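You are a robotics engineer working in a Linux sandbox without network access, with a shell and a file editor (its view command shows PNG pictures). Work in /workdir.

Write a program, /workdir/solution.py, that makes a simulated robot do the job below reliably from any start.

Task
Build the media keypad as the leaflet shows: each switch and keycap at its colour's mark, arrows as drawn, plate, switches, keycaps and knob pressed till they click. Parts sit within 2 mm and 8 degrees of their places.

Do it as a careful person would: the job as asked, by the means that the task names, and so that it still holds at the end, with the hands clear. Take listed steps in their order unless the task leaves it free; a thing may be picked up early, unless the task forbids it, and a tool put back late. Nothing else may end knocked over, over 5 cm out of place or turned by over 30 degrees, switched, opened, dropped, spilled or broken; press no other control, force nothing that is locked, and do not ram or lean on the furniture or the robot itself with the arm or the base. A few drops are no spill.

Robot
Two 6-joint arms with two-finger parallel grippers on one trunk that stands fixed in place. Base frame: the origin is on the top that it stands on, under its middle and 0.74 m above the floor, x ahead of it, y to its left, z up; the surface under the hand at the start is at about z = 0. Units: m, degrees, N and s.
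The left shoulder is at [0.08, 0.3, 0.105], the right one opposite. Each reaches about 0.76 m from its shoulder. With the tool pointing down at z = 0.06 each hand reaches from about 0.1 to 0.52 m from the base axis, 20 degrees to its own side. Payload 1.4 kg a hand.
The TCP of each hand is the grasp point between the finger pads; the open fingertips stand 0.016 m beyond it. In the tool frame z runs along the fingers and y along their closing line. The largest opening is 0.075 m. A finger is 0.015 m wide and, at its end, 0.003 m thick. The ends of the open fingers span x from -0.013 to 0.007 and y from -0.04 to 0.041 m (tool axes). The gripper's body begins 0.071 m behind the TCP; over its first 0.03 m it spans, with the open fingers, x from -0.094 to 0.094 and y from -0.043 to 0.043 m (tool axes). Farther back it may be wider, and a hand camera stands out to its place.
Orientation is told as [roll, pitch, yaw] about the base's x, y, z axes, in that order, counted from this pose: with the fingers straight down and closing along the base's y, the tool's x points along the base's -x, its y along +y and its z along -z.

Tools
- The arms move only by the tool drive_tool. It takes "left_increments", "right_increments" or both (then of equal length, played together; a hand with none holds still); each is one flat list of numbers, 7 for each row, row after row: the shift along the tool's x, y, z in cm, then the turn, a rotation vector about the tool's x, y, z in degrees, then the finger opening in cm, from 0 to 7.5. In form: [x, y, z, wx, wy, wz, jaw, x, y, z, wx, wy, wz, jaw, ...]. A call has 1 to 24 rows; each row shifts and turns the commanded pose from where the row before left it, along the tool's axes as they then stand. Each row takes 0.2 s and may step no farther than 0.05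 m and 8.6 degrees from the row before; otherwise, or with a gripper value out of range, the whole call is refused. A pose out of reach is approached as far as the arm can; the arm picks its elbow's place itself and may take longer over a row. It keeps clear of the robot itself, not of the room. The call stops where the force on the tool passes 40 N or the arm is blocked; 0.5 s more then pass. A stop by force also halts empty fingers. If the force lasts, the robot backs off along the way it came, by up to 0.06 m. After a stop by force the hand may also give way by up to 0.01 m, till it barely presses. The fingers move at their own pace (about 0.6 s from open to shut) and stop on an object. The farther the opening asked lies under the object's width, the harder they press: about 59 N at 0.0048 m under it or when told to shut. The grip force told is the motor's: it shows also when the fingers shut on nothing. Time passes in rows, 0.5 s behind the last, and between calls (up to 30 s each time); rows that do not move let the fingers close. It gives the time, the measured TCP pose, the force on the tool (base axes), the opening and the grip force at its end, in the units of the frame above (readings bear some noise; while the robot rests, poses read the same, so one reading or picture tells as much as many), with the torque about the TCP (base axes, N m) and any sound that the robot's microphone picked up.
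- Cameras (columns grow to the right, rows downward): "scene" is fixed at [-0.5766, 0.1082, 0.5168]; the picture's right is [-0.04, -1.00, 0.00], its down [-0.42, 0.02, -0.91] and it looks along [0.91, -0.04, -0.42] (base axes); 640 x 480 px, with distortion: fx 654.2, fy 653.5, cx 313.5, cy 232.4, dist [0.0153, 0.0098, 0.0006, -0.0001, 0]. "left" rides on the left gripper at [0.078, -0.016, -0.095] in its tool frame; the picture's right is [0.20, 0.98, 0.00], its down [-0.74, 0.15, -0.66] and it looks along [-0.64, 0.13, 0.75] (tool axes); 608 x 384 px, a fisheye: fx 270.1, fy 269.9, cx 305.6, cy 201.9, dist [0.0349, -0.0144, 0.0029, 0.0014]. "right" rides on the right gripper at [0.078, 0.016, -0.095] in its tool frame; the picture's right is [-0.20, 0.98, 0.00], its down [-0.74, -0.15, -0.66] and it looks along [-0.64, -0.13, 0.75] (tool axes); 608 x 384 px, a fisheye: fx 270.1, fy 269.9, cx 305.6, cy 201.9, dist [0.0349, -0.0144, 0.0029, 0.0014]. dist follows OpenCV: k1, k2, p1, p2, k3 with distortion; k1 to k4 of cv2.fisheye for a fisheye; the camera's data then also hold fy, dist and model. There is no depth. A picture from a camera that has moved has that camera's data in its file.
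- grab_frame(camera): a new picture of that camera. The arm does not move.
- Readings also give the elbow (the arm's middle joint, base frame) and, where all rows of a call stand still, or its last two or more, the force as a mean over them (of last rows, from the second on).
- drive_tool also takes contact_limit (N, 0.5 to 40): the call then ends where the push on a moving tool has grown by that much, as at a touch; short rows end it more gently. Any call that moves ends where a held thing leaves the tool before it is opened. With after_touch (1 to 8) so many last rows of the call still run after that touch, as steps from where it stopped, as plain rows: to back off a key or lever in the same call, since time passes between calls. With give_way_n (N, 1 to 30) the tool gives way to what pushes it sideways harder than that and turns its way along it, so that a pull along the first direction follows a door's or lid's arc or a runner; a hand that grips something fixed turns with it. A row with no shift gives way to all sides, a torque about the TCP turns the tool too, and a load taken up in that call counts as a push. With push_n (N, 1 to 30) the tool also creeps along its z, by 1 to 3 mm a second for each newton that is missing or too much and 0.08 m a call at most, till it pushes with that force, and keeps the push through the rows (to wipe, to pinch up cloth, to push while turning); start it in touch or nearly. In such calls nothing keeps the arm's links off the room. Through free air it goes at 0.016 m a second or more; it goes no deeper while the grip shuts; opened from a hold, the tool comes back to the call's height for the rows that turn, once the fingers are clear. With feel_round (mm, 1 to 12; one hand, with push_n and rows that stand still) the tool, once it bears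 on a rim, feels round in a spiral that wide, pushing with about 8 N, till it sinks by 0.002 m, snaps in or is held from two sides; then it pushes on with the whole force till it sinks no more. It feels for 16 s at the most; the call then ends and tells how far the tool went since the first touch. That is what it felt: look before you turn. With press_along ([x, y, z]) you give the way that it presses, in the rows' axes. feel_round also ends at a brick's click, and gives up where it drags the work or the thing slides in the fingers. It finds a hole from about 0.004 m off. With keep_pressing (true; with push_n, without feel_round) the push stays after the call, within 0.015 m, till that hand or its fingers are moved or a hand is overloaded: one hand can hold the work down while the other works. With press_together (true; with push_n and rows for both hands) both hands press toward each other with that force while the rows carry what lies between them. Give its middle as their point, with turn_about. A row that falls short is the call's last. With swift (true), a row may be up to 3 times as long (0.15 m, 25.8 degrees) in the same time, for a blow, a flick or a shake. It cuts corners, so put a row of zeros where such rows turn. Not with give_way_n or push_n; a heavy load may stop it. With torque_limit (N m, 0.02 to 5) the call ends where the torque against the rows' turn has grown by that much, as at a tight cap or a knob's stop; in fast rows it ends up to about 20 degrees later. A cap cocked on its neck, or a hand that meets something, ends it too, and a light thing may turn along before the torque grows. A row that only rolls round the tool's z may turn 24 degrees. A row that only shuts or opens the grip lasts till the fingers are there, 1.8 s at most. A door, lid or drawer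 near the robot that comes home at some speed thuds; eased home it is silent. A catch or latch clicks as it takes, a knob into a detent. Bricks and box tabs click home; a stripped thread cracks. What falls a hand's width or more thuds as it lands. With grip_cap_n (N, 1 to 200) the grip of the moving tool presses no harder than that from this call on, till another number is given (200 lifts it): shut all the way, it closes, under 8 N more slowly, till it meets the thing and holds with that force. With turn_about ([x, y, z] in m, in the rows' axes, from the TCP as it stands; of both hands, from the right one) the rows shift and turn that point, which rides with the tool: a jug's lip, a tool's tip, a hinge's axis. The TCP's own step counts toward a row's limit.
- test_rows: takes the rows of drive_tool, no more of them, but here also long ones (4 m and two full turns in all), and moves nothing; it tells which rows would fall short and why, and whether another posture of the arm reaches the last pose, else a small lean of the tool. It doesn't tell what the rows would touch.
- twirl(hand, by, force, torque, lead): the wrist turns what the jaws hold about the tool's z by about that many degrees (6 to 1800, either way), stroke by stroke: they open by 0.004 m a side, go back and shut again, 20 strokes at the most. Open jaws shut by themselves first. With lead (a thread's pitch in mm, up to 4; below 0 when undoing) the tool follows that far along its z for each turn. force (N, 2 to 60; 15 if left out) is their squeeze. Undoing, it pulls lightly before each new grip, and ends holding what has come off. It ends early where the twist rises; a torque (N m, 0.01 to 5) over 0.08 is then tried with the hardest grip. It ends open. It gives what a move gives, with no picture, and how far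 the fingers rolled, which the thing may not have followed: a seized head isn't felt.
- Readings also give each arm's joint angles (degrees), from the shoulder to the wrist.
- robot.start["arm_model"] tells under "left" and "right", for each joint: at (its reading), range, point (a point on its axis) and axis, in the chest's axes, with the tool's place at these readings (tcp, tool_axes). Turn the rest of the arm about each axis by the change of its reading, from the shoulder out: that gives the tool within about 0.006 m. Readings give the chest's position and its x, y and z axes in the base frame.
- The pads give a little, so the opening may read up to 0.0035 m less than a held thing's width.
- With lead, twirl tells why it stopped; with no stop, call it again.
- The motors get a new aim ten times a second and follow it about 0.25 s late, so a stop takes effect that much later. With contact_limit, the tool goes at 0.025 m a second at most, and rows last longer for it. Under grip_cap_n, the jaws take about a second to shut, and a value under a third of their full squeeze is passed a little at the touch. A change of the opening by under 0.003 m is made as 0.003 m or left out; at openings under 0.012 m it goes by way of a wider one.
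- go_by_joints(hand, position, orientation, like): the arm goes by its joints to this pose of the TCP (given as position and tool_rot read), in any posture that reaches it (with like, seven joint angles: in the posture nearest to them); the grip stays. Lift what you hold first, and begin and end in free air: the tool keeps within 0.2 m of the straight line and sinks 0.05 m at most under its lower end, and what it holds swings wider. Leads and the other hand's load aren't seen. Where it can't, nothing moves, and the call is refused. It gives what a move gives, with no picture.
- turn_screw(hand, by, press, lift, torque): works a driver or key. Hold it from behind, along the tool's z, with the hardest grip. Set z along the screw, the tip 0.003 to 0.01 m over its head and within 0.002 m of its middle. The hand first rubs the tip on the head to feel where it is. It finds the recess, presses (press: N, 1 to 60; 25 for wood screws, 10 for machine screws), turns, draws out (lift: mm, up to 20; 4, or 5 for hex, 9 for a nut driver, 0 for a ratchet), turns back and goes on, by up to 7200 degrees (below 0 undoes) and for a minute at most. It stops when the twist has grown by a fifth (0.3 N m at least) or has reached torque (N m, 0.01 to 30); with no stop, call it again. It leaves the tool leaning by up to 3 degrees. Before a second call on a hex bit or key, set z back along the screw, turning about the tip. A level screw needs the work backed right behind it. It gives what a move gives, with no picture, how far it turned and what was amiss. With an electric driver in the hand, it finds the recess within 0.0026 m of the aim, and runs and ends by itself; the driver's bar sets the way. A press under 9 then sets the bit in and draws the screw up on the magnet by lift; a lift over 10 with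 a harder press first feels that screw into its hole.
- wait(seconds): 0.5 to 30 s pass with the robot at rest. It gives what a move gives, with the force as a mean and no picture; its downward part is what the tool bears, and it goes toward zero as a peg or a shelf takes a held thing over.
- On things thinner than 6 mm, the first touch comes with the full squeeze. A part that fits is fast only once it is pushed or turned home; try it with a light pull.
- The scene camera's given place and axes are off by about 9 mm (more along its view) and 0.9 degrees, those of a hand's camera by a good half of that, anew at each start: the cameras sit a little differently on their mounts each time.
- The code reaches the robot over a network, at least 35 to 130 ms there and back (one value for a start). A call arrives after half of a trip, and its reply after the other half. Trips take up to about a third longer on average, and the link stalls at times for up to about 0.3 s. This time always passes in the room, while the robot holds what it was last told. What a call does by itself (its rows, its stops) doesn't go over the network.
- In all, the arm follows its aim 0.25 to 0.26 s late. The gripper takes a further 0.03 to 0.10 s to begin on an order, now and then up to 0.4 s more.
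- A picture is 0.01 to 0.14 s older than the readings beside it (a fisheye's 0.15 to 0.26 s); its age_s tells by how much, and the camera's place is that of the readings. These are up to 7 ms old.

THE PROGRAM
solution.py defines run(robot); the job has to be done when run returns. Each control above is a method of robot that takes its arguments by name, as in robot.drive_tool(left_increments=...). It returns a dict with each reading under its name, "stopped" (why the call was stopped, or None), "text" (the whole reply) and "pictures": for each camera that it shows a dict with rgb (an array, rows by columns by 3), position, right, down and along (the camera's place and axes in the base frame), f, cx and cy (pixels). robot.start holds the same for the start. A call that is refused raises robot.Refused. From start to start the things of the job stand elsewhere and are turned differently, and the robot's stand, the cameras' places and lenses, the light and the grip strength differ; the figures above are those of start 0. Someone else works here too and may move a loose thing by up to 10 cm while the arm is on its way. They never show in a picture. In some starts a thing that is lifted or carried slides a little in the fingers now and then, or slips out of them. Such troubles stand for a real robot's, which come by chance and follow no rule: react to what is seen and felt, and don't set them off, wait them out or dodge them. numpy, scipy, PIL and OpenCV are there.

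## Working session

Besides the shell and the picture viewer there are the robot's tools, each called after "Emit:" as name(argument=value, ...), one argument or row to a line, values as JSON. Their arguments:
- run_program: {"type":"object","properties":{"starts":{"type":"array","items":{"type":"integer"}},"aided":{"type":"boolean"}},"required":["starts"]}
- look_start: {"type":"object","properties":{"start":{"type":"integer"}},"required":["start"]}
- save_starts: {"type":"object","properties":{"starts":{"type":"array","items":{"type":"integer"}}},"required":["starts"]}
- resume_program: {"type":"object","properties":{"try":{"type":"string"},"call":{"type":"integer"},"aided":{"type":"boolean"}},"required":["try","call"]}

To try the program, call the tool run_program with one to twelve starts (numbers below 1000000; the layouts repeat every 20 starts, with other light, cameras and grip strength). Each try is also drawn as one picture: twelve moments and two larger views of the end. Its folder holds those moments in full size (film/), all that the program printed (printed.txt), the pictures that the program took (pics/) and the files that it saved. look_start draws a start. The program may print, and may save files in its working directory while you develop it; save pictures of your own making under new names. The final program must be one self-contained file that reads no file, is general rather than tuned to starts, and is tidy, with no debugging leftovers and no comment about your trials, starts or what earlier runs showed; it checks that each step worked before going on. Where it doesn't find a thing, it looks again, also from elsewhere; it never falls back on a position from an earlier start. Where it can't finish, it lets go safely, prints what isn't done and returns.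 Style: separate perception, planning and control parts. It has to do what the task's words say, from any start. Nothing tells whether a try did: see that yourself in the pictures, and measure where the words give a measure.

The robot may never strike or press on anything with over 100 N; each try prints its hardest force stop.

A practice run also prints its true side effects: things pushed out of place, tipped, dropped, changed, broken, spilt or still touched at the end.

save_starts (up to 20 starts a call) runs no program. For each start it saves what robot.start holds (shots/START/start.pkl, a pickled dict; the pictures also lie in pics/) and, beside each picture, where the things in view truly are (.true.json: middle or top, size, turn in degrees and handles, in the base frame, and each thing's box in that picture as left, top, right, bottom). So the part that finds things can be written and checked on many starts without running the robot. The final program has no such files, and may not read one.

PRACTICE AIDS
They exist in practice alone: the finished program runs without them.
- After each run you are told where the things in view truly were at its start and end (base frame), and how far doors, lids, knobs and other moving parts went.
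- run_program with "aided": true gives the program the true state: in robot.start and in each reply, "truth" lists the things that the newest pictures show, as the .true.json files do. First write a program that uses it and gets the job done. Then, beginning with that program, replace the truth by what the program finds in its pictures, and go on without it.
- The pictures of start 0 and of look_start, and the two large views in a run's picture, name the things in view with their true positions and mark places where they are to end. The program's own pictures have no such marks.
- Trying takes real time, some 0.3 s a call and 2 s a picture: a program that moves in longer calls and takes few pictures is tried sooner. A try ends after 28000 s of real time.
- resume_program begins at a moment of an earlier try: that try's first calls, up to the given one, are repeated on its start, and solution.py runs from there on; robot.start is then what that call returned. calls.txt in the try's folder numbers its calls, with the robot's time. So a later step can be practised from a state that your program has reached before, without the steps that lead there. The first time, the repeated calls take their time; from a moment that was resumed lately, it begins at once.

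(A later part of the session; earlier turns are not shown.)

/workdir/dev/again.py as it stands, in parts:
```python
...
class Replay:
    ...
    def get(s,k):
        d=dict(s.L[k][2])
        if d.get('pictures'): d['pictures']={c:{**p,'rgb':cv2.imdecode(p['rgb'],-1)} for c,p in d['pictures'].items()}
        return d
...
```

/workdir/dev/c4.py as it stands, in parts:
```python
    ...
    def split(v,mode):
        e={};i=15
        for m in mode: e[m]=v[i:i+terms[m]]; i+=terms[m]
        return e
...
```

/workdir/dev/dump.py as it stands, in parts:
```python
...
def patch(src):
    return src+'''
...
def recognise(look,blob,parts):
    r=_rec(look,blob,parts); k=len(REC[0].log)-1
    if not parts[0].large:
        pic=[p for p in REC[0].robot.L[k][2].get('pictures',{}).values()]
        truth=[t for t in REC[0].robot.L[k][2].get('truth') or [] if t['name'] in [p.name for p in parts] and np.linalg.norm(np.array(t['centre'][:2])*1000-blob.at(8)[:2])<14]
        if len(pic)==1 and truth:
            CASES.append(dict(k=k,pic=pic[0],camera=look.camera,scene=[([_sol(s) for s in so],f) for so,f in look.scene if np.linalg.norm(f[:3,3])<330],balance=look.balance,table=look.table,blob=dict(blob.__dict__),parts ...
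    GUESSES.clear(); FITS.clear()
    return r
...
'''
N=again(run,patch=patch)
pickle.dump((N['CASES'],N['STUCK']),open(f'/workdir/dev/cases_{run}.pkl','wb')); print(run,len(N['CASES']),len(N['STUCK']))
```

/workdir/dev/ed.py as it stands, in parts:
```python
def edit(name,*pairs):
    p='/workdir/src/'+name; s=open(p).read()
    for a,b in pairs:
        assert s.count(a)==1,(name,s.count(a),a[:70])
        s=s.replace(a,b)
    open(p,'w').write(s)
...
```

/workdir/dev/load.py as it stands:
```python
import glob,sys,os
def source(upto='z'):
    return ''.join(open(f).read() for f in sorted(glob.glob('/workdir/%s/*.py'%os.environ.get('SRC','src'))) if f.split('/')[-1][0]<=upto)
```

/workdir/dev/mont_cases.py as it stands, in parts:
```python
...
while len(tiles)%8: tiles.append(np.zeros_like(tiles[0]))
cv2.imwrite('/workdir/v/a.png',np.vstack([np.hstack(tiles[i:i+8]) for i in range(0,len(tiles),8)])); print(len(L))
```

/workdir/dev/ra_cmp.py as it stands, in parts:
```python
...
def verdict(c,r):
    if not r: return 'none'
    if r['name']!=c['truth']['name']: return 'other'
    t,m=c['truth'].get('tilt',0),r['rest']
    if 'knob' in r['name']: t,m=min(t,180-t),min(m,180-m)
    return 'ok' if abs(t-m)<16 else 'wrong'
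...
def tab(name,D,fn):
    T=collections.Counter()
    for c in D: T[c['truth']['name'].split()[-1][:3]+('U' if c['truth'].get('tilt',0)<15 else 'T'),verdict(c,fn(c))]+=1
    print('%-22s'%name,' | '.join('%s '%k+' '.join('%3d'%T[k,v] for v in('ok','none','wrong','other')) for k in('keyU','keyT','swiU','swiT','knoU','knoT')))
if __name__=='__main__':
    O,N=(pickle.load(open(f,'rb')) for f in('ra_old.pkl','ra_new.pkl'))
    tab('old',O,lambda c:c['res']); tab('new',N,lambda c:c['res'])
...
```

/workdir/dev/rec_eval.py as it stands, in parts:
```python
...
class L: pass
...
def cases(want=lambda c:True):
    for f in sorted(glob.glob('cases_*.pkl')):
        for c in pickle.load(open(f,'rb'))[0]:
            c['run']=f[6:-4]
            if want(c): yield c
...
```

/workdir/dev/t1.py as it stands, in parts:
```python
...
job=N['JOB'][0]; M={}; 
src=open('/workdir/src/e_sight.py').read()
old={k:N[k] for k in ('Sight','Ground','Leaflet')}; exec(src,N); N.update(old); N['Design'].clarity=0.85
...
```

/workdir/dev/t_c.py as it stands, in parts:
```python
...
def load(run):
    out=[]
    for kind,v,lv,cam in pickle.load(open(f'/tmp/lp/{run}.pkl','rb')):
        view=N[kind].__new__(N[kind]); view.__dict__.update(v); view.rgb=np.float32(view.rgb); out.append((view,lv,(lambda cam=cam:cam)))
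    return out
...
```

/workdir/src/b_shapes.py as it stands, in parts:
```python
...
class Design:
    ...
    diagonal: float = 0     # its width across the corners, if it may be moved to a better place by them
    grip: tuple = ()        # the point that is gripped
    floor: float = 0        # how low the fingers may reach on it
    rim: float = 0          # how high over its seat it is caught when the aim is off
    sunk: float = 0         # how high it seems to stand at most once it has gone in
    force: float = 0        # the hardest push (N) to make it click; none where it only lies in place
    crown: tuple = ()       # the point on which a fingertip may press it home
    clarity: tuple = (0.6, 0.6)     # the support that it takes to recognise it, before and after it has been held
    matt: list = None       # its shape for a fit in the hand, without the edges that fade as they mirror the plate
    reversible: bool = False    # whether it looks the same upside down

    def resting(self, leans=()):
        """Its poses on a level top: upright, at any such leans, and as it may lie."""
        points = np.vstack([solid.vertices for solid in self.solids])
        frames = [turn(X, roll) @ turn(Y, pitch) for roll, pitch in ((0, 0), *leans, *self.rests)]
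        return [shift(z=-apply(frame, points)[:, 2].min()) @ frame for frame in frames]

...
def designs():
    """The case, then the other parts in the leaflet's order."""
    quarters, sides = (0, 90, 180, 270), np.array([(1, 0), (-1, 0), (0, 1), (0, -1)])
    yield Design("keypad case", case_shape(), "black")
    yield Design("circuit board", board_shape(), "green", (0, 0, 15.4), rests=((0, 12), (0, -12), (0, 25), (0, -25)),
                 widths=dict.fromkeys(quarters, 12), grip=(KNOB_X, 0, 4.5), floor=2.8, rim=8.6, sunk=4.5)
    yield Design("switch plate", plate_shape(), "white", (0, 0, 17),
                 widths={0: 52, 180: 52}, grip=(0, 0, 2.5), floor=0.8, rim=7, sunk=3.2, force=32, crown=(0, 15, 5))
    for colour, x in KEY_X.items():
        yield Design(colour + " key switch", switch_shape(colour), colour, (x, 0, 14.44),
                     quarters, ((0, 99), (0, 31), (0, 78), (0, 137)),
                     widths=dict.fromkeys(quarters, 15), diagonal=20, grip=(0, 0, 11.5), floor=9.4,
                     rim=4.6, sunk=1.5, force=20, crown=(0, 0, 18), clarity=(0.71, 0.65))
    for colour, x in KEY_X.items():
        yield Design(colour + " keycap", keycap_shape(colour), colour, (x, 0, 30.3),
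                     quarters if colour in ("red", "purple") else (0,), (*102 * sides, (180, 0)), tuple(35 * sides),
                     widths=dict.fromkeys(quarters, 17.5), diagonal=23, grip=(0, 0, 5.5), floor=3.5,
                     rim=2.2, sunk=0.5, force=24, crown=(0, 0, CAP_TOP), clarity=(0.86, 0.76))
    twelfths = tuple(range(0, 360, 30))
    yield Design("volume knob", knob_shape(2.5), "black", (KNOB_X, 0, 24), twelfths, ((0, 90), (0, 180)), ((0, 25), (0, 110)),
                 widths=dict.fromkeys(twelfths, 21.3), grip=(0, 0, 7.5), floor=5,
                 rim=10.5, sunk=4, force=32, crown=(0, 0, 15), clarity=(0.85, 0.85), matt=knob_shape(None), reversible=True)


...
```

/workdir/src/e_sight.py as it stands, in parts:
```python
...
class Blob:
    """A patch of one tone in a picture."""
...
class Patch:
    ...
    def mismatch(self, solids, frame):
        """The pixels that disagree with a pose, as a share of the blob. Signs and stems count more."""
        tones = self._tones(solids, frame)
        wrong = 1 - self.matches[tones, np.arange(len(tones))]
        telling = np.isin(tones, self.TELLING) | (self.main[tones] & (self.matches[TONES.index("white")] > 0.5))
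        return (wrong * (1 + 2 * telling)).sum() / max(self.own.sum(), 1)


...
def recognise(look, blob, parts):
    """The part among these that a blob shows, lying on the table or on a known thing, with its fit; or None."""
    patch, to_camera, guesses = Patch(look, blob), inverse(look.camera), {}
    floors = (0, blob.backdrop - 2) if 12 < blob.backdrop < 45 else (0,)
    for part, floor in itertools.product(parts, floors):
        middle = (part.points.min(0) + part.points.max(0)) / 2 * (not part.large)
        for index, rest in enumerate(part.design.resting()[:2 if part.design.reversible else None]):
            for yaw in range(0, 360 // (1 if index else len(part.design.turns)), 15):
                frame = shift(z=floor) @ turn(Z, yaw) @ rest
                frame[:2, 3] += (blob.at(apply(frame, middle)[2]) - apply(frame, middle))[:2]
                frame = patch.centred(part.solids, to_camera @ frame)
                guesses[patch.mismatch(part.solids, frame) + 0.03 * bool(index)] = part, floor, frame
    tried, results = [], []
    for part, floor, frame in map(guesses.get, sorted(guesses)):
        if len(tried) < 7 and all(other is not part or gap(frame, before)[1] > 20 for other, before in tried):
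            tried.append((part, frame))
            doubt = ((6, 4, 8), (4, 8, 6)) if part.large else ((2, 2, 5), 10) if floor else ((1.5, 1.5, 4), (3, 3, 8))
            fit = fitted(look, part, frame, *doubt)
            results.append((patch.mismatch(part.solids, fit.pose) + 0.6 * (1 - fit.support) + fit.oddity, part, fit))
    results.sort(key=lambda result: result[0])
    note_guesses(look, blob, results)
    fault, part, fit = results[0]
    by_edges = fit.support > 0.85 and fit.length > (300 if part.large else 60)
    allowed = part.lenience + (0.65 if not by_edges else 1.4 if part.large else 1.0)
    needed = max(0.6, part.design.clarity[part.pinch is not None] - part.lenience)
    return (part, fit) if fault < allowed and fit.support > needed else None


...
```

Emit:
run_program(
  starts=[142,150],
  aided=true,
)

```text
start 142: the program ran to its end; ended at 3228 s after 2473 calls; force stops 0; side effects: none; picture: runs/033_start142/film.png
truly, at the start (base frame, m): keypad case middle [0.318, 0.135, 0.012], turned -65.0 degrees; circuit board middle [0.336, 0.31, 0.012], turned 143.0 degrees; switch plate middle [0.504, 0.28, 0.016], turned -135.0 degrees; red key switch middle [0.22, -0.182, 0.009], turned -47.0 degrees; yellow key switch middle [0.19, 0.129, 0.009], turned 38.0 degrees; green key switch middle [0.104, -0.149, 0.009], turned -38.0 degrees; blue key switch middle [0.137, 0.055, 0.009], turned 112.0 degrees; purple key switch middle [0.306, 0.026, 0.009], turned 98.0 degrees; red keycap middle [0.156, 0.193, 0.006], turned 26.0 degrees; yellow keycap middle [0.168, 0.022, 0.006], turned -165.0 degrees; green keycap middle [0.127, 0.258, 0.006], turned 11.0 degrees; blue keycap middle [0.015, -0.137, 0.006], turned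 -109.0 degrees; purple keycap middle [0.067, -0.031, 0.006], turned -131.0 degrees; volume knob middle [0.268, -0.078, 0.008], turned -50.0 degrees; board rest middle [0.428, 0.339, 0.007], turned -105.0 degrees; plate rest middle [0.504, 0.28, 0.007], turned -135.0 degrees
truly, at the end (base frame, m): keypad case middle [0.315, 0.134, 0.012], turned -62.0 degrees; circuit board middle [0.315, 0.133, 0.025], turned -62.0 degrees; switch plate middle [0.315, 0.134, 0.019], turned -62.0 degrees; green key switch middle [0.306, 0.15, 0.023], turned 118.0 degrees; blue key switch middle [0.317, 0.13, 0.023], turned -152.0 degrees; purple key switch middle [0.328, 0.109, 0.023], turned -63.0 degrees; red keycap middle [0.285, 0.191, 0.034], turned 28.0 degrees; yellow keycap middle [0.296, 0.17, 0.034], turned -61.0 degrees; green keycap middle [0.306, 0.15, 0.034], turned -62.0 degrees; blue keycap middle [0.317, 0.13, 0.034], turned -63.0 degrees; purple keycap middle [0.328, 0.109, 0.034], turned 119.0 degrees; volume knob middle [0.342, 0.082, 0.031], turned -117.0 degrees; computer mouse middle [0.272, -0.421, 0.019], turned -120.0 degrees; board rest middle [0.428, 0.339, 0.007], turned -105.0 degrees; switch holder middle [0.162, -0.05, 0.004], turned -135.0 degrees; plate rest middle [0.504, 0.28, 0.007], turned -135.0 degrees
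Trying again: the red key switch does not lie as it did.
Trying again: the red key switch does not lie as it did.
Trying again: the yellow key switch slipped out of the fingers.
Trying again: the green keycap does not lie as it did.
Trying again: the blue keycap does not lie as it did.
Trying again: the purple keycap does not lie as it did.
Trying again: the purple keycap slipped out of the fingers.
Trying again: the volume knob has turned in the fingers.
Trying again: the volume knob does not go in.
Trying again: the volume knob slipped out of the fingers.
The keypad is built.
cpu 460 calls 2474

start 150: the program ran to its end; ended at 2932 s after 1607 calls; force stops 0; side effects: none; picture: runs/033_start150/film.png
truly, at the start (base frame, m): keypad case middle [0.276, 0.043, 0.012], turned 15.0 degrees; circuit board middle [0.182, 0.32, 0.01], turned -97.0 degrees; switch plate middle [0.344, 0.234, 0.016], turned -92.0 degrees; red key switch middle [0.171, -0.257, 0.009], turned 42.0 degrees; yellow key switch middle [0.348, -0.131, 0.009], turned 49.0 degrees; green key switch middle [0.404, -0.272, 0.009], turned -177.0 degrees; blue key switch middle [0.3, -0.137, 0.014], turned -90.0 degrees; purple key switch middle [0.353, -0.199, 0.009], turned 27.0 degrees; red keycap middle [0.093, -0.001, 0.006], turned -49.0 degrees; yellow keycap middle [0.213, -0.13, 0.006], turned -68.0 degrees; green keycap middle [0.23, -0.053, 0.006], turned 108.0 degrees; blue keycap middle [0.245, -0.283, 0.006], turned 128.0 degrees; purple keycap middle [0.358, -0.093, 0.006], turned -159.0 degrees; volume knob middle [0.332, -0.048, 0.008], turned 159.0 degrees; plate rest middle [0.344, 0.234, 0.007], turned -92.0 degrees; board rest middle [0.254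, 0.262, 0.007], turned -71.0 degrees
truly, at the end (base frame, m): keypad case middle [0.276, 0.043, 0.012], turned 15.0 degrees; circuit board middle [0.276, 0.043, 0.025], turned 15.0 degrees; switch plate middle [0.276, 0.043, 0.019], turned 15.0 degrees; red key switch middle [0.214, 0.026, 0.023], turned 104.0 degrees; yellow key switch middle [0.241, 0.066, 0.008], turned 163.0 degrees; green key switch middle [0.404, -0.272, 0.009], turned -177.0 degrees; blue key switch middle [0.3, -0.137, 0.014], turned -90.0 degrees; purple key switch middle [0.353, -0.199, 0.009], turned 27.0 degrees; red keycap middle [0.093, -0.001, 0.006], turned -49.0 degrees; yellow keycap middle [0.213, -0.13, 0.006], turned -68.0 degrees; green keycap middle [0.23, -0.053, 0.006], turned 108.0 degrees; blue keycap middle [0.245, -0.283, 0.006], turned 128.0 degrees; purple keycap middle [0.358, -0.093, 0.006], turned -159.0 degrees; volume knob middle [0.332, -0.048, 0.008], turned 159.0 degrees; board rest middle [0.254, 0.262, 0.007], turned -71.0 degrees; plate rest middle [0.344, 0.234, 0.007], turned -92.0 degrees
Trying again: there is no way to bring the yellow key switch to its place.
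Trying again: there is no way to bring the yellow key switch to its place.
Trying again: there is no way to bring the yellow key switch to its place.
Trying again: there is no way to bring the yellow key switch to its place.
Trying again: there is no way to bring the yellow key switch to its place.
Trying again: there is no way to bring the yellow key switch to its place.
Trying again: there is no way to bring the yellow key switch to its place.
Trying again: there is no way to bring the yellow key switch to its place.
Not finished: the yellow key switch is not to be found; the yellow key switch is not mounted; the green key switch is not mounted; the blue key switch is not mounted; the purple key switch is not mounted; the red keycap is not mounted; the yellow keycap is not mounted; the green keycap is not mounted; the blue keycap is not mounted; the purple keycap is not mounted; the volume knob is not mounted.
cpu 632 calls 1608
```

```bash
cd /workdir; grep -n "DROPPED\|HERDED\|LIES\|rescue\|leg yellow\|HITCH\|FOUND yellow" runs/033_start150/notes.txt | cut -c1-200 | head -70
```

```text
62:[77 121] FOUND yellow key switch [ 344.5 -130.1    6.1] yaw 50 tilt 2 | true [ 348. -131.    9.] yaw 49 tilt 0
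137:[162 239] FOUND yellow keycap [ 212.5 -130.6    2.5] yaw -68 tilt 3 | true [ 213. -130.    6.] yaw -68 tilt 0
159:[184 266] DROPPED red key switch 33.23
165:[187 269] LIES red key switch [-109.92   25.72    9.41] 97.73
223:[263 369] leg yellow key switch right cost 0.86 0.0 tilt 0.0 to [234.78  31.94  15.86] SEAT
249:[283 390] leg yellow key switch right cost 0.69 0.0 tilt 1.24 to [235.47  30.97  15.85] SEAT
257:[290 400] DROPPED yellow key switch 32.06
439:[463 690] FOUND yellow key switch [221.2 113.7   7.4] yaw -14 tilt 75 | true [231. 114.   8.] yaw -10 tilt 78
441:[463 690] LIES yellow key switch [-26.22  80.53   8.2 ] 75.18
680:[720 1150] FOUND yellow key switch [255.7  59.9  17.3] yaw 32 tilt 131 | true [241.  66.   8.] yaw 163 tilt 98
681:[720 1150] HERDED yellow key switch [-20.46  21.27  11.15] 131.13
682:[720 1150] rescue yellow key switch left 110.37 88.66 15.47
683:[720 1150] leg yellow key switch left cost 151.42 108.19 tilt 105.0 to [300.   -10.     5.88] STOPOVER
684:[720 1150] HITCH there is no way to bring the yellow key switch to its place
927:[962 1618] FOUND yellow key switch [253.6  57.5  16.8] yaw -28 tilt 134 | true [241.  66.   8.] yaw 163 tilt 98
928:[962 1618] rescue yellow key switch right 110.4 88.5 15.58
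929:[962 1618] leg yellow key switch left cost 151.62 108.42 tilt 105.0 to [280.   150.     5.88] STOPOVER
930:[962 1618] HITCH there is no way to bring the yellow key switch to its place
949:[975 1642] FOUND yellow key switch [255.2  58.3  16.5] yaw -22 tilt 137 | true [241.  66.   8.] yaw 163 tilt 98
952:[975 1642] rescue yellow key switch right 110.62 88.63 16.47
953:[975 1642] leg yellow key switch right cost 152.15 108.94 tilt 105.0 to [300.   -10.     5.88] STOPOVER
954:[975 1642] HITCH there is no way to bring the yellow key switch to its place
1192:[1219 2117] FOUND yellow key switch [255.3  60.6  18.6] yaw -24 tilt 134 | true [241.  66.   8.] yaw 163 tilt 98
1193:[1219 2117] rescue yellow key switch left 97.98 88.57 20.29
1194:[1219 2117] leg yellow key switch right cost 150.76 108.41 tilt 105.0 to [290.   -60.     5.88] STOPOVER
1195:[1219 2117] HITCH there is no way to bring the yellow key switch to its place
1227:[1240 2154] FOUND yellow key switch [258.2  61.4  16.1] yaw 39 tilt 142 | true [241.  66.   8.] yaw 163 tilt 98
1228:[1240 2154] rescue yellow key switch left 110.6 88.62 16.38
1229:[1240 2154] leg yellow key switch left cost 152.78 109.56 tilt 105.0 to [300.   -10.     5.88] STOPOVER
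1230:[1240 2154] HITCH there is no way to bring the yellow key switch to its place
1250:[1252 2174] FOUND yellow key switch [255.1  59.4  17.6] yaw -27 tilt 136 | true [241.  66.   8.] yaw 163 tilt 98
1254:[1252 2174] rescue yellow key switch right 110.55 88.86 16.2
1255:[1252 2174] leg yellow key switch left cost 152.37 109.16 tilt 105.0 to [290.   150.     5.88] STOPOVER
1256:[1252 2174] HITCH there is no way to bring the yellow key switch to its place
1264:[1256 2183] FOUND yellow key switch [254.1  58.8  15.9] yaw -20 tilt 138 | true [241.  66.   8.] yaw 163 tilt 98
1266:[1256 2183] rescue yellow key switch right 110.5 88.67 16.01
1267:[1256 2183] leg yellow key switch right cost 152.3 109.09 tilt 105.0 to [290.   -60.     5.88] STOPOVER
1268:[1256 2183] HITCH there is no way to bring the yellow key switch to its place
1300:[1276 2216] FOUND yellow key switch [258.3  62.6  16.1] yaw 38 tilt 142 | true [241.  66.   8.] yaw 163 tilt 98
1301:[1276 2216] rescue yellow key switch left 110.64 88.64 16.57
1302:[1276 2216] leg yellow key switch left cost 152.78 109.56 tilt 105.0 to [300.   -10.     5.88] STOPOVER
1303:[1276 2216] HITCH there is no way to bring the yellow key switch to its place
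```

View /workdir/runs/033_start150/film.png

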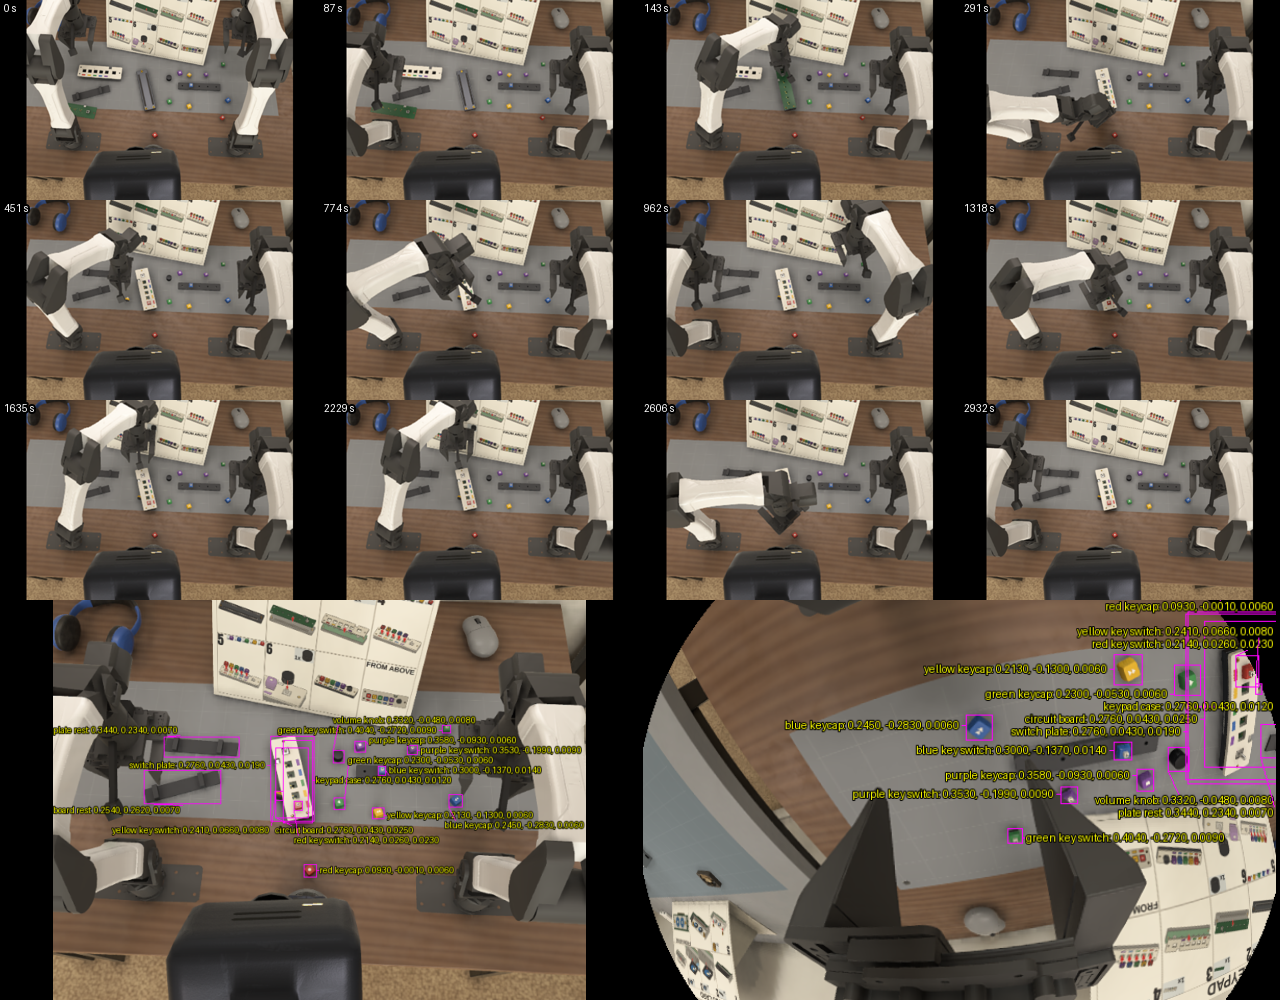

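```bash
cd /workdir/dev; (OMP_NUM_THREADS=1 python dump.py 033_start150 > dump1.log 2>&1 &); cat > mont2.py <<'EOF'
from rec_eval import *
import ra_cmp
R={(c['run'],c['k'],c['truth']['name'],round(c['d'],3)):c for c in pickle.load(open('ra_new.pkl','rb'))}
tiles=[]; L=[]
for c in cases(lambda c:'switch' in c['truth']['name'] and c['truth'].get('tilt',0)>15):
    r=R.get((c['run'],c['k'],c['truth']['name'],round(Blob(**c['blob']).distance,3)))
    if r and not r['res']: L.append((c,r))
print(len(L))
for c,r in L[int(sys.argv[1])::int(sys.argv[2])][:40]:
    rgb=cv2.imdecode(c['pic']['rgb'],-1); m=c['blob']['pixels'].mean(0)
    t=cv2.getRectSubPix(rgb,(56,56),tuple(map(float,m))); t=cv2.resize(t,None,fx=3.5,fy=3.5,interpolation=cv2.INTER_CUBIC)[...,::-1].copy()
    h=r['all'][0]
    cv2.putText(t,'%s %d t%d d%d'%(c['run'][2:3]+c['run'][-3:],c['k'],c['truth'].get('tilt',0),r['d']),(2,12),0,0.42,(255,255,255),1)
    cv2.putText(t,'%s f%.2f s%.2f t%d L%d'%(h['name'].split()[-1][:3],h['fault'],h['support'],h['tilt'],h['length']),(2,190),0,0.42,(0,255,255),1); tiles.append(t)
while len(tiles)%8: tiles.append(np.zeros_like(tiles[0]))
cv2.imwrite('/workdir/v/a.png',np.vstack([np.hstack(tiles[i:i+8]) for i in range(0,len(tiles),8)]))
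EOF
python mont2.py 0 4
```

```text
155
```

View /workdir/v/a.png

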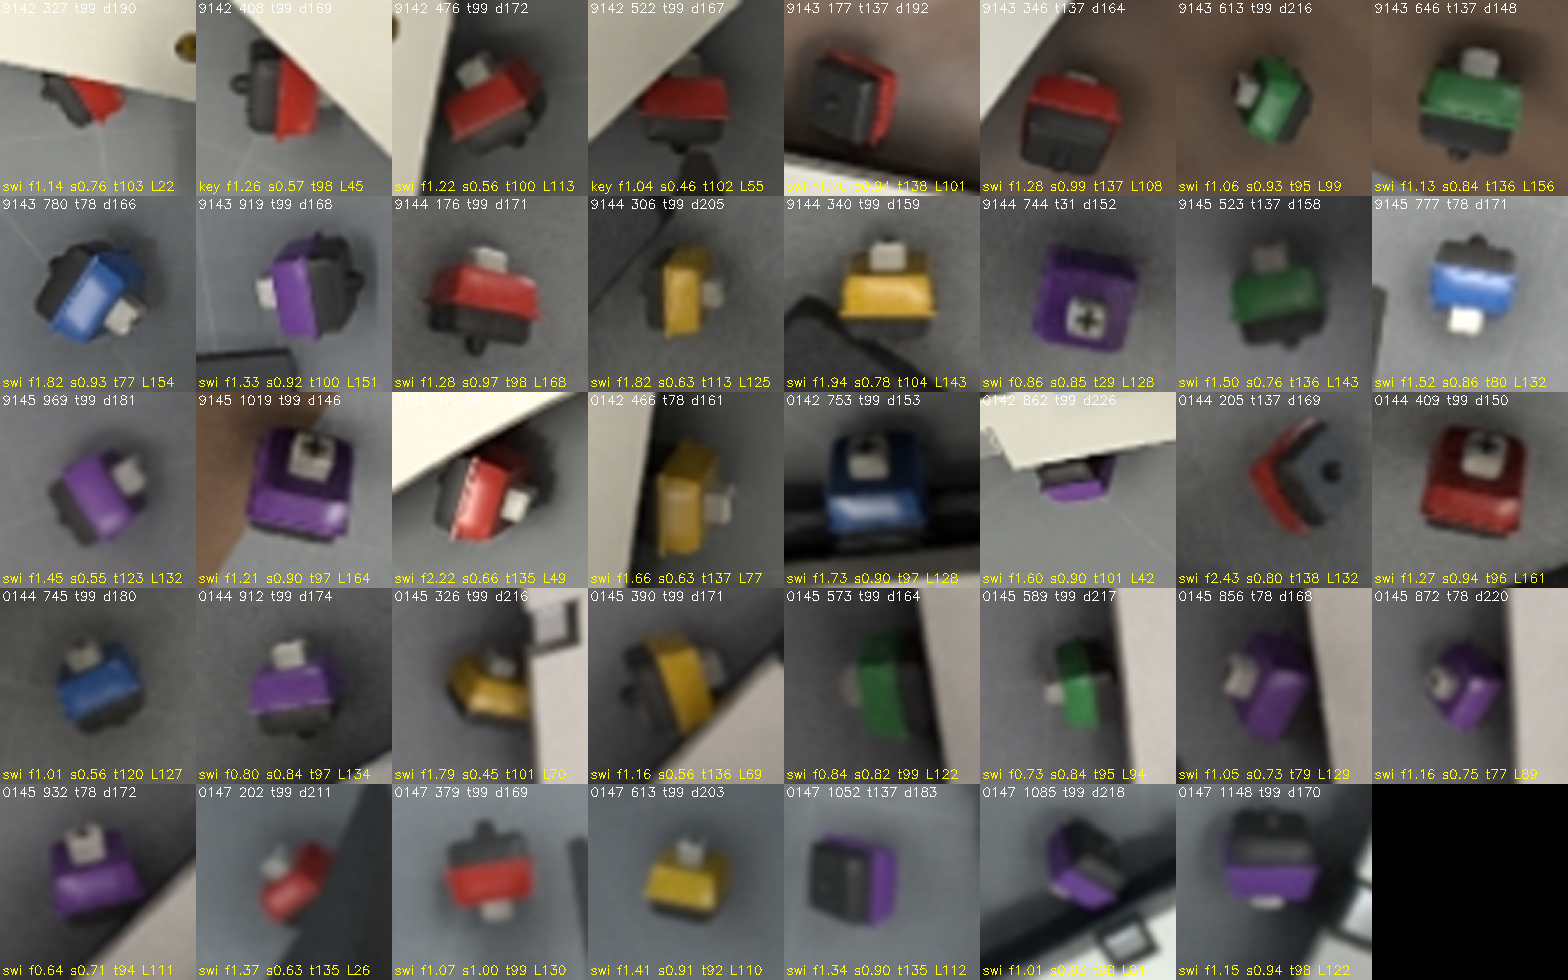

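```bash
cd /workdir/dev; cat > ra2.py <<'EOF'
from ra_cmp import *
N=pickle.load(open('ra_new.pkl','rb'))
def ramp(v,a,b): return min(1,max(0,(v-a)/(b-a)))
def ch(c,w,gain,lo,hi,L0=60,L1=100,held=True):
    mis=lambda h:h['fault']-0.6*(1-h['support'])
    odd=lambda h:max(0,h['surprise']-12)/100
    h=min(c['all'],key=lambda h:mis(h)+w*(1-h['support'])+odd(h))
    clar=h['clarity']-(0.1 if 'cap' in h['name'] else 0.06 if 'swi' in h['name'] else 0)*(held and c['truth'].get('tilt',0)>15)
    allowed=0.65+max(0.35*(h['support']>0.85 and h['length']>60),gain*ramp(h['support'],lo,hi)*ramp(h['length'],L0,L1))
    return h if mis(h)+0.6*(1-h['support'])+odd(h)<allowed and h['support']>clar else None
for w in(0.6,1,1.5,2.5):
    for g in((0,.7,.9),(0.8,.7,.9),(1.4,.7,.9),(1.4,.65,.85),(2,.65,.9)): tab(str((w,*g)),N,lambda c:ch(c,w,*g))
# is the right hypothesis among those tried?
T=collections.Counter()
for c in N:
    if 'swi' in c['truth']['name'] and c['truth'].get('tilt',0)>15:
        ok=[h for h in c['all'] if verdict(c,h)=='ok']; T[round(max([h['support'] for h in ok],default=0),1)]+=1
print(sorted(T.items()))
EOF
python ra2.py; cat dump1.log
```

```text
(0.6, 0, 0.7, 0.9)     keyU 120   7   1   4 | keyT 224  11   4   0 | swiU  88  28   0   0 | swiT 152 160   2   1 | knoU  22   3   0   0 | knoT  20   2   0   0
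(0.6, 0.8, 0.7, 0.9)   keyU 120   7   1   4 | keyT 224  11   4   0 | swiU  96  20   0   0 | swiT 218  92   4   1 | knoU  22   3   0   0 | knoT  20   2   0   0
(0.6, 1.4, 0.7, 0.9)   keyU 120   7   1   4 | keyT 224  11   4   0 | swiU  97  19   0   0 | swiT 245  64   5   1 | knoU  22   3   0   0 | knoT  20   2   0   0
(0.6, 1.4, 0.65, 0.85) keyU 120   7   1   4 | keyT 224  11   4   0 | swiU  97  19   0   0 | swiT 253  56   5   1 | knoU  22   3   0   0 | knoT  20   2   0   0
(0.6, 2, 0.65, 0.9)    keyU 120   7   1   4 | keyT 224  11   4   0 | swiU  97  19   0   0 | swiT 257  52   5   1 | knoU  22   3   0   0 | knoT  20   2   0   0
(1, 0, 0.7, 0.9)       keyU 120   7   1   4 | keyT 224  11   4   0 | swiU  88  28   0   0 | swiT 152 161   1   1 | knoU  22   3   0   0 | knoT  20   2   0   0
(1, 0.8, 0.7, 0.9)     keyU 120   7   1   4 | keyT 225  10   4   0 | swiU  96  20   0   0 | swiT 222  89   3   1 | knoU  22   3   0   0 | knoT  20   2   0   0
(1, 1.4, 0.7, 0.9)     keyU 120   7   1   4 | keyT 225  10   4   0 | swiU  97  19   0   0 | swiT 251  59   4   1 | knoU  22   3   0   0 | knoT  20   2   0   0
(1, 1.4, 0.65, 0.85)   keyU 120   7   1   4 | keyT 225  10   4   0 | swiU  97  19   0   0 | swiT 259  51   4   1 | knoU  22   3   0   0 | knoT  20   2   0   0
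(1, 2, 0.65, 0.9)      keyU 120   7   1   4 | keyT 225  10   4   0 | swiU  97  19   0   0 | swiT 264  46   4   1 | knoU  22   3   0   0 | knoT  20   2   0   0
(1.5, 0, 0.7, 0.9)     keyU 120   7   1   4 | keyT 225  10   4   0 | swiU  88  28   0   0 | swiT 152 161   1   1 | knoU  22   3   0   0 | knoT  20   2   0   0
(1.5, 0.8, 0.7, 0.9)   keyU 120   7   1   4 | keyT 226   9   4   0 | swiU  96  20   0   0 | swiT 225  86   3   1 | knoU  22   3   0   0 | knoT  20   2   0   0
(1.5, 1.4, 0.7, 0.9)   keyU 120   7   1   4 | keyT 226   9   4   0 | swiU  98  18   0   0 | swiT 255  55   4   1 | knoU  22   3   0   0 | knoT  20   2   0   0
(1.5, 1.4, 0.65, 0.85) keyU 120   7   1   4 | keyT 226   9   4   0 | swiU  98  18   0   0 | swiT 264  46   4   1 | knoU  22   3   0   0 | knoT  20   2   0   0
(1.5, 2, 0.65, 0.9)    keyU 120   7   1   4 | keyT 226   9   4   0 | swiU  98  18   0   0 | swiT 271  39   4   1 | knoU  22   3   0   0 | knoT  20   2   0   0
(2.5, 0, 0.7, 0.9)     keyU 121   6   1   4 | keyT 224  11   4   0 | swiU  89  27   0   0 | swiT 151 162   1   1 | knoU  22   3   0   0 | knoT  20   2   0   0
(2.5, 0.8, 0.7, 0.9)   keyU 121   6   1   4 | keyT 225  10   4   0 | swiU  97  19   0   0 | swiT 226  85   3   1 | knoU  22   3   0   0 | knoT  20   2   0   0
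(2.5, 1.4, 0.7, 0.9)   keyU 121   6   1   4 | keyT 225  10   4   0 | swiU  99  17   0   0 | swiT 258  52   4   1 | knoU  22   3   0   0 | knoT  20   2   0   0
(2.5, 1.4, 0.65, 0.85) keyU 121   6   1   4 | keyT 225  10   4   0 | swiU  99  17   0   0 | swiT 267  43   4   1 | knoU  22   3   0   0 | knoT  20   2   0   0
(2.5, 2, 0.65, 0.9)    keyU 121   6   1   4 | keyT 225  10   4   0 | swiU  99  17   0   0 | swiT 274  36   4   1 | knoU  22   3   0   0 | knoT  20   2   0   0
[(0, 6), (np.float64(0.4), 2), (np.float64(0.5), 3), (np.float64(0.6), 4), (np.float64(0.7), 10), (np.float64(0.8), 39), (np.float64(0.9), 172), (np.float64(1.0), 79)]
```

```bash
cd /workdir/dev; cat again.py; cat > t_e.py <<'EOF'
from ed import *
edit('b_shapes.py',
('''    matt: list = None ''','''    gloss: float = 0.35     # how much worse its colours may match where its outline does so well
    matt: list = None '''),
("rim=8.6, sunk=4.5)","rim=8.6, sunk=4.5, gloss=0.75)"),
("clarity=(0.71, 0.65))","clarity=(0.71, 0.65), gloss=1.8)"))
edit('e_sight.py',
('''            results.append((patch.mismatch(part.solids, fit.pose) + 0.6 * (1 - fit.support) + fit.oddity, part, fit))
''','''            results.append((patch.mismatch(part.solids, fit.pose) + 1.2 * (1 - fit.support) + fit.oddity, part, fit))
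'''),
('''    by_edges = fit.support > 0.85 and fit.length > (300 if part.large else 60)
    allowed = part.lenience + (0.65 if not by_edges else 1.4 if part.large else 1.0)
''','''    by_edges = ramp(fit.support, 0.68, 0.9) * ramp(fit.length / (3.5 if part.large else 1), 50, 90)
    allowed = 0.75 + part.design.gloss * by_edges + part.lenience
'''))
EOF
python t_e.py
sed -e 's/if len(pic)==1 and truth:/if len(pic)==1:/' -e "s/truth=truth\[0\]/truth=truth[0] if truth else dict(name='no thing')/" -e 's/if not parts\[0\].large:/if True:/' -e 's/<14\]/<(90 if parts[0].large else 14)]/' -e 's/cases_{run}/ncases_{run}/' dump.py > dumpn.py; ls ../runs | grep 028; cat dump1.log
```

```text
"""replays a recorded run offline: again(run, upto, current=False, quiet=0) -> namespace"""
import pickle,sys,os,cv2,numpy as np
class Stop(BaseException): pass
class Replay:
    offline=True
    class Refused(Exception): pass
    def __init__(s,run,upto=None):
        s.L=pickle.load(open(f'/workdir/runs/{run}/rec.pkl','rb')); s.k=0; s.upto=upto or len(s.L)-1; s.start=s.get(0)
    def get(s,k):
        d=dict(s.L[k][2])
        if d.get('pictures'): d['pictures']={c:{**p,'rgb':cv2.imdecode(p['rgb'],-1)} for c,p in d['pictures'].items()}
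        return d
    def __getattr__(s,name):
        def call(**kw):
            s.k+=1
            if s.k>s.upto: raise Stop()
            if s.L[s.k][0]!=name: print('DIVERGED at',s.k,name,s.L[s.k][0]); raise Stop()
            if 'refused' in s.L[s.k][2]: raise s.Refused(s.L[s.k][2]['refused'])
            return s.get(s.k)
        return call
def again(run,upto=None,current=False,quiet=10**9,patch=None):
    N={'__name__':'x'}; src=open('/workdir/solution.py' if current else f'/workdir/runs/{run}/solution.py').read()
    if patch: src=patch(src)
    open('/tmp/again_src.py','w').write(src)
    exec(compile(src,'/tmp/again_src.py','exec'),N); exec(open('/workdir/dev/dbg.py').read(),N); N['QUIET'][0]=quiet
    try: N['run'](Replay(run,upto))
    except Stop: pass
    return N
def sheet(N,picks,half=(150,100),s=2,cols=3,out='/workdir/v/a.png',dots=True):
    ims=[]
    for k,pat in picks:
        F=[f for f in N['FITS'] if f[0]==k]; mine=[f for f in F if pat in f[1]]
        if not mine: print('no fit',k,pat); continue
        v=mine[0][2]; u,w=v.project(N['apply'](mine[0][3].pose,[0,0,8])).astype(int).clip(0,(607,383))
        im=N['show'](v,[f[3] for f in (F if dots=='all' else mine)] if dots else [],s,(u-half[0],w-half[1],u+half[0],w+half[1])); cv2.putText(im,f'{k} {mine[0][1]} {mine[0][3].support:.2f}',(3,14),0,.5,(0,255,255),1); ims.append(im)
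    N['tile'](ims,out,cols)
if __name__=='__main__':
    picks=eval(sys.argv[2]); N=again(sys.argv[1],max(k for k,_ in picks)); sheet(N,picks,**eval('dict(%s)'%(sys.argv[3] if len(sys.argv)>3 else '')))
028_start160
028_start162
028_start163
028_start164
028_start165
028_start166
028_start167
028_start168
028_start170
028_start173
028_start177
028_start178
```

```bash
cd /workdir/dev; sed -i 's/N=again(run,patch=patch)/N=again(run,upto=380,patch=patch)/' dumpn.py; (for r in 160 162 163 164 165 166 167; do OMP_NUM_THREADS=1 python dumpn.py 028_start$r; done > dump2.log 2>&1 &); while pgrep -f "dump.py 033" >/dev/null; do sleep 5; done; tail -1 dump1.log; (for r in 168 170 173 177 178; do OMP_NUM_THREADS=1 python dumpn.py 028_start$r; done > dump1.log 2>&1 &); sleep 100; grep -h "^028" dump1.log dump2.log
```

```text
033_start150 94 0
028_start168 30 0
028_start170 43 0
028_start160 32 0
028_start162 41 0
028_start163 50 0
028_start164 33 0
028_start165 55 0
028_start166 41 1
028_start167 45 0
```

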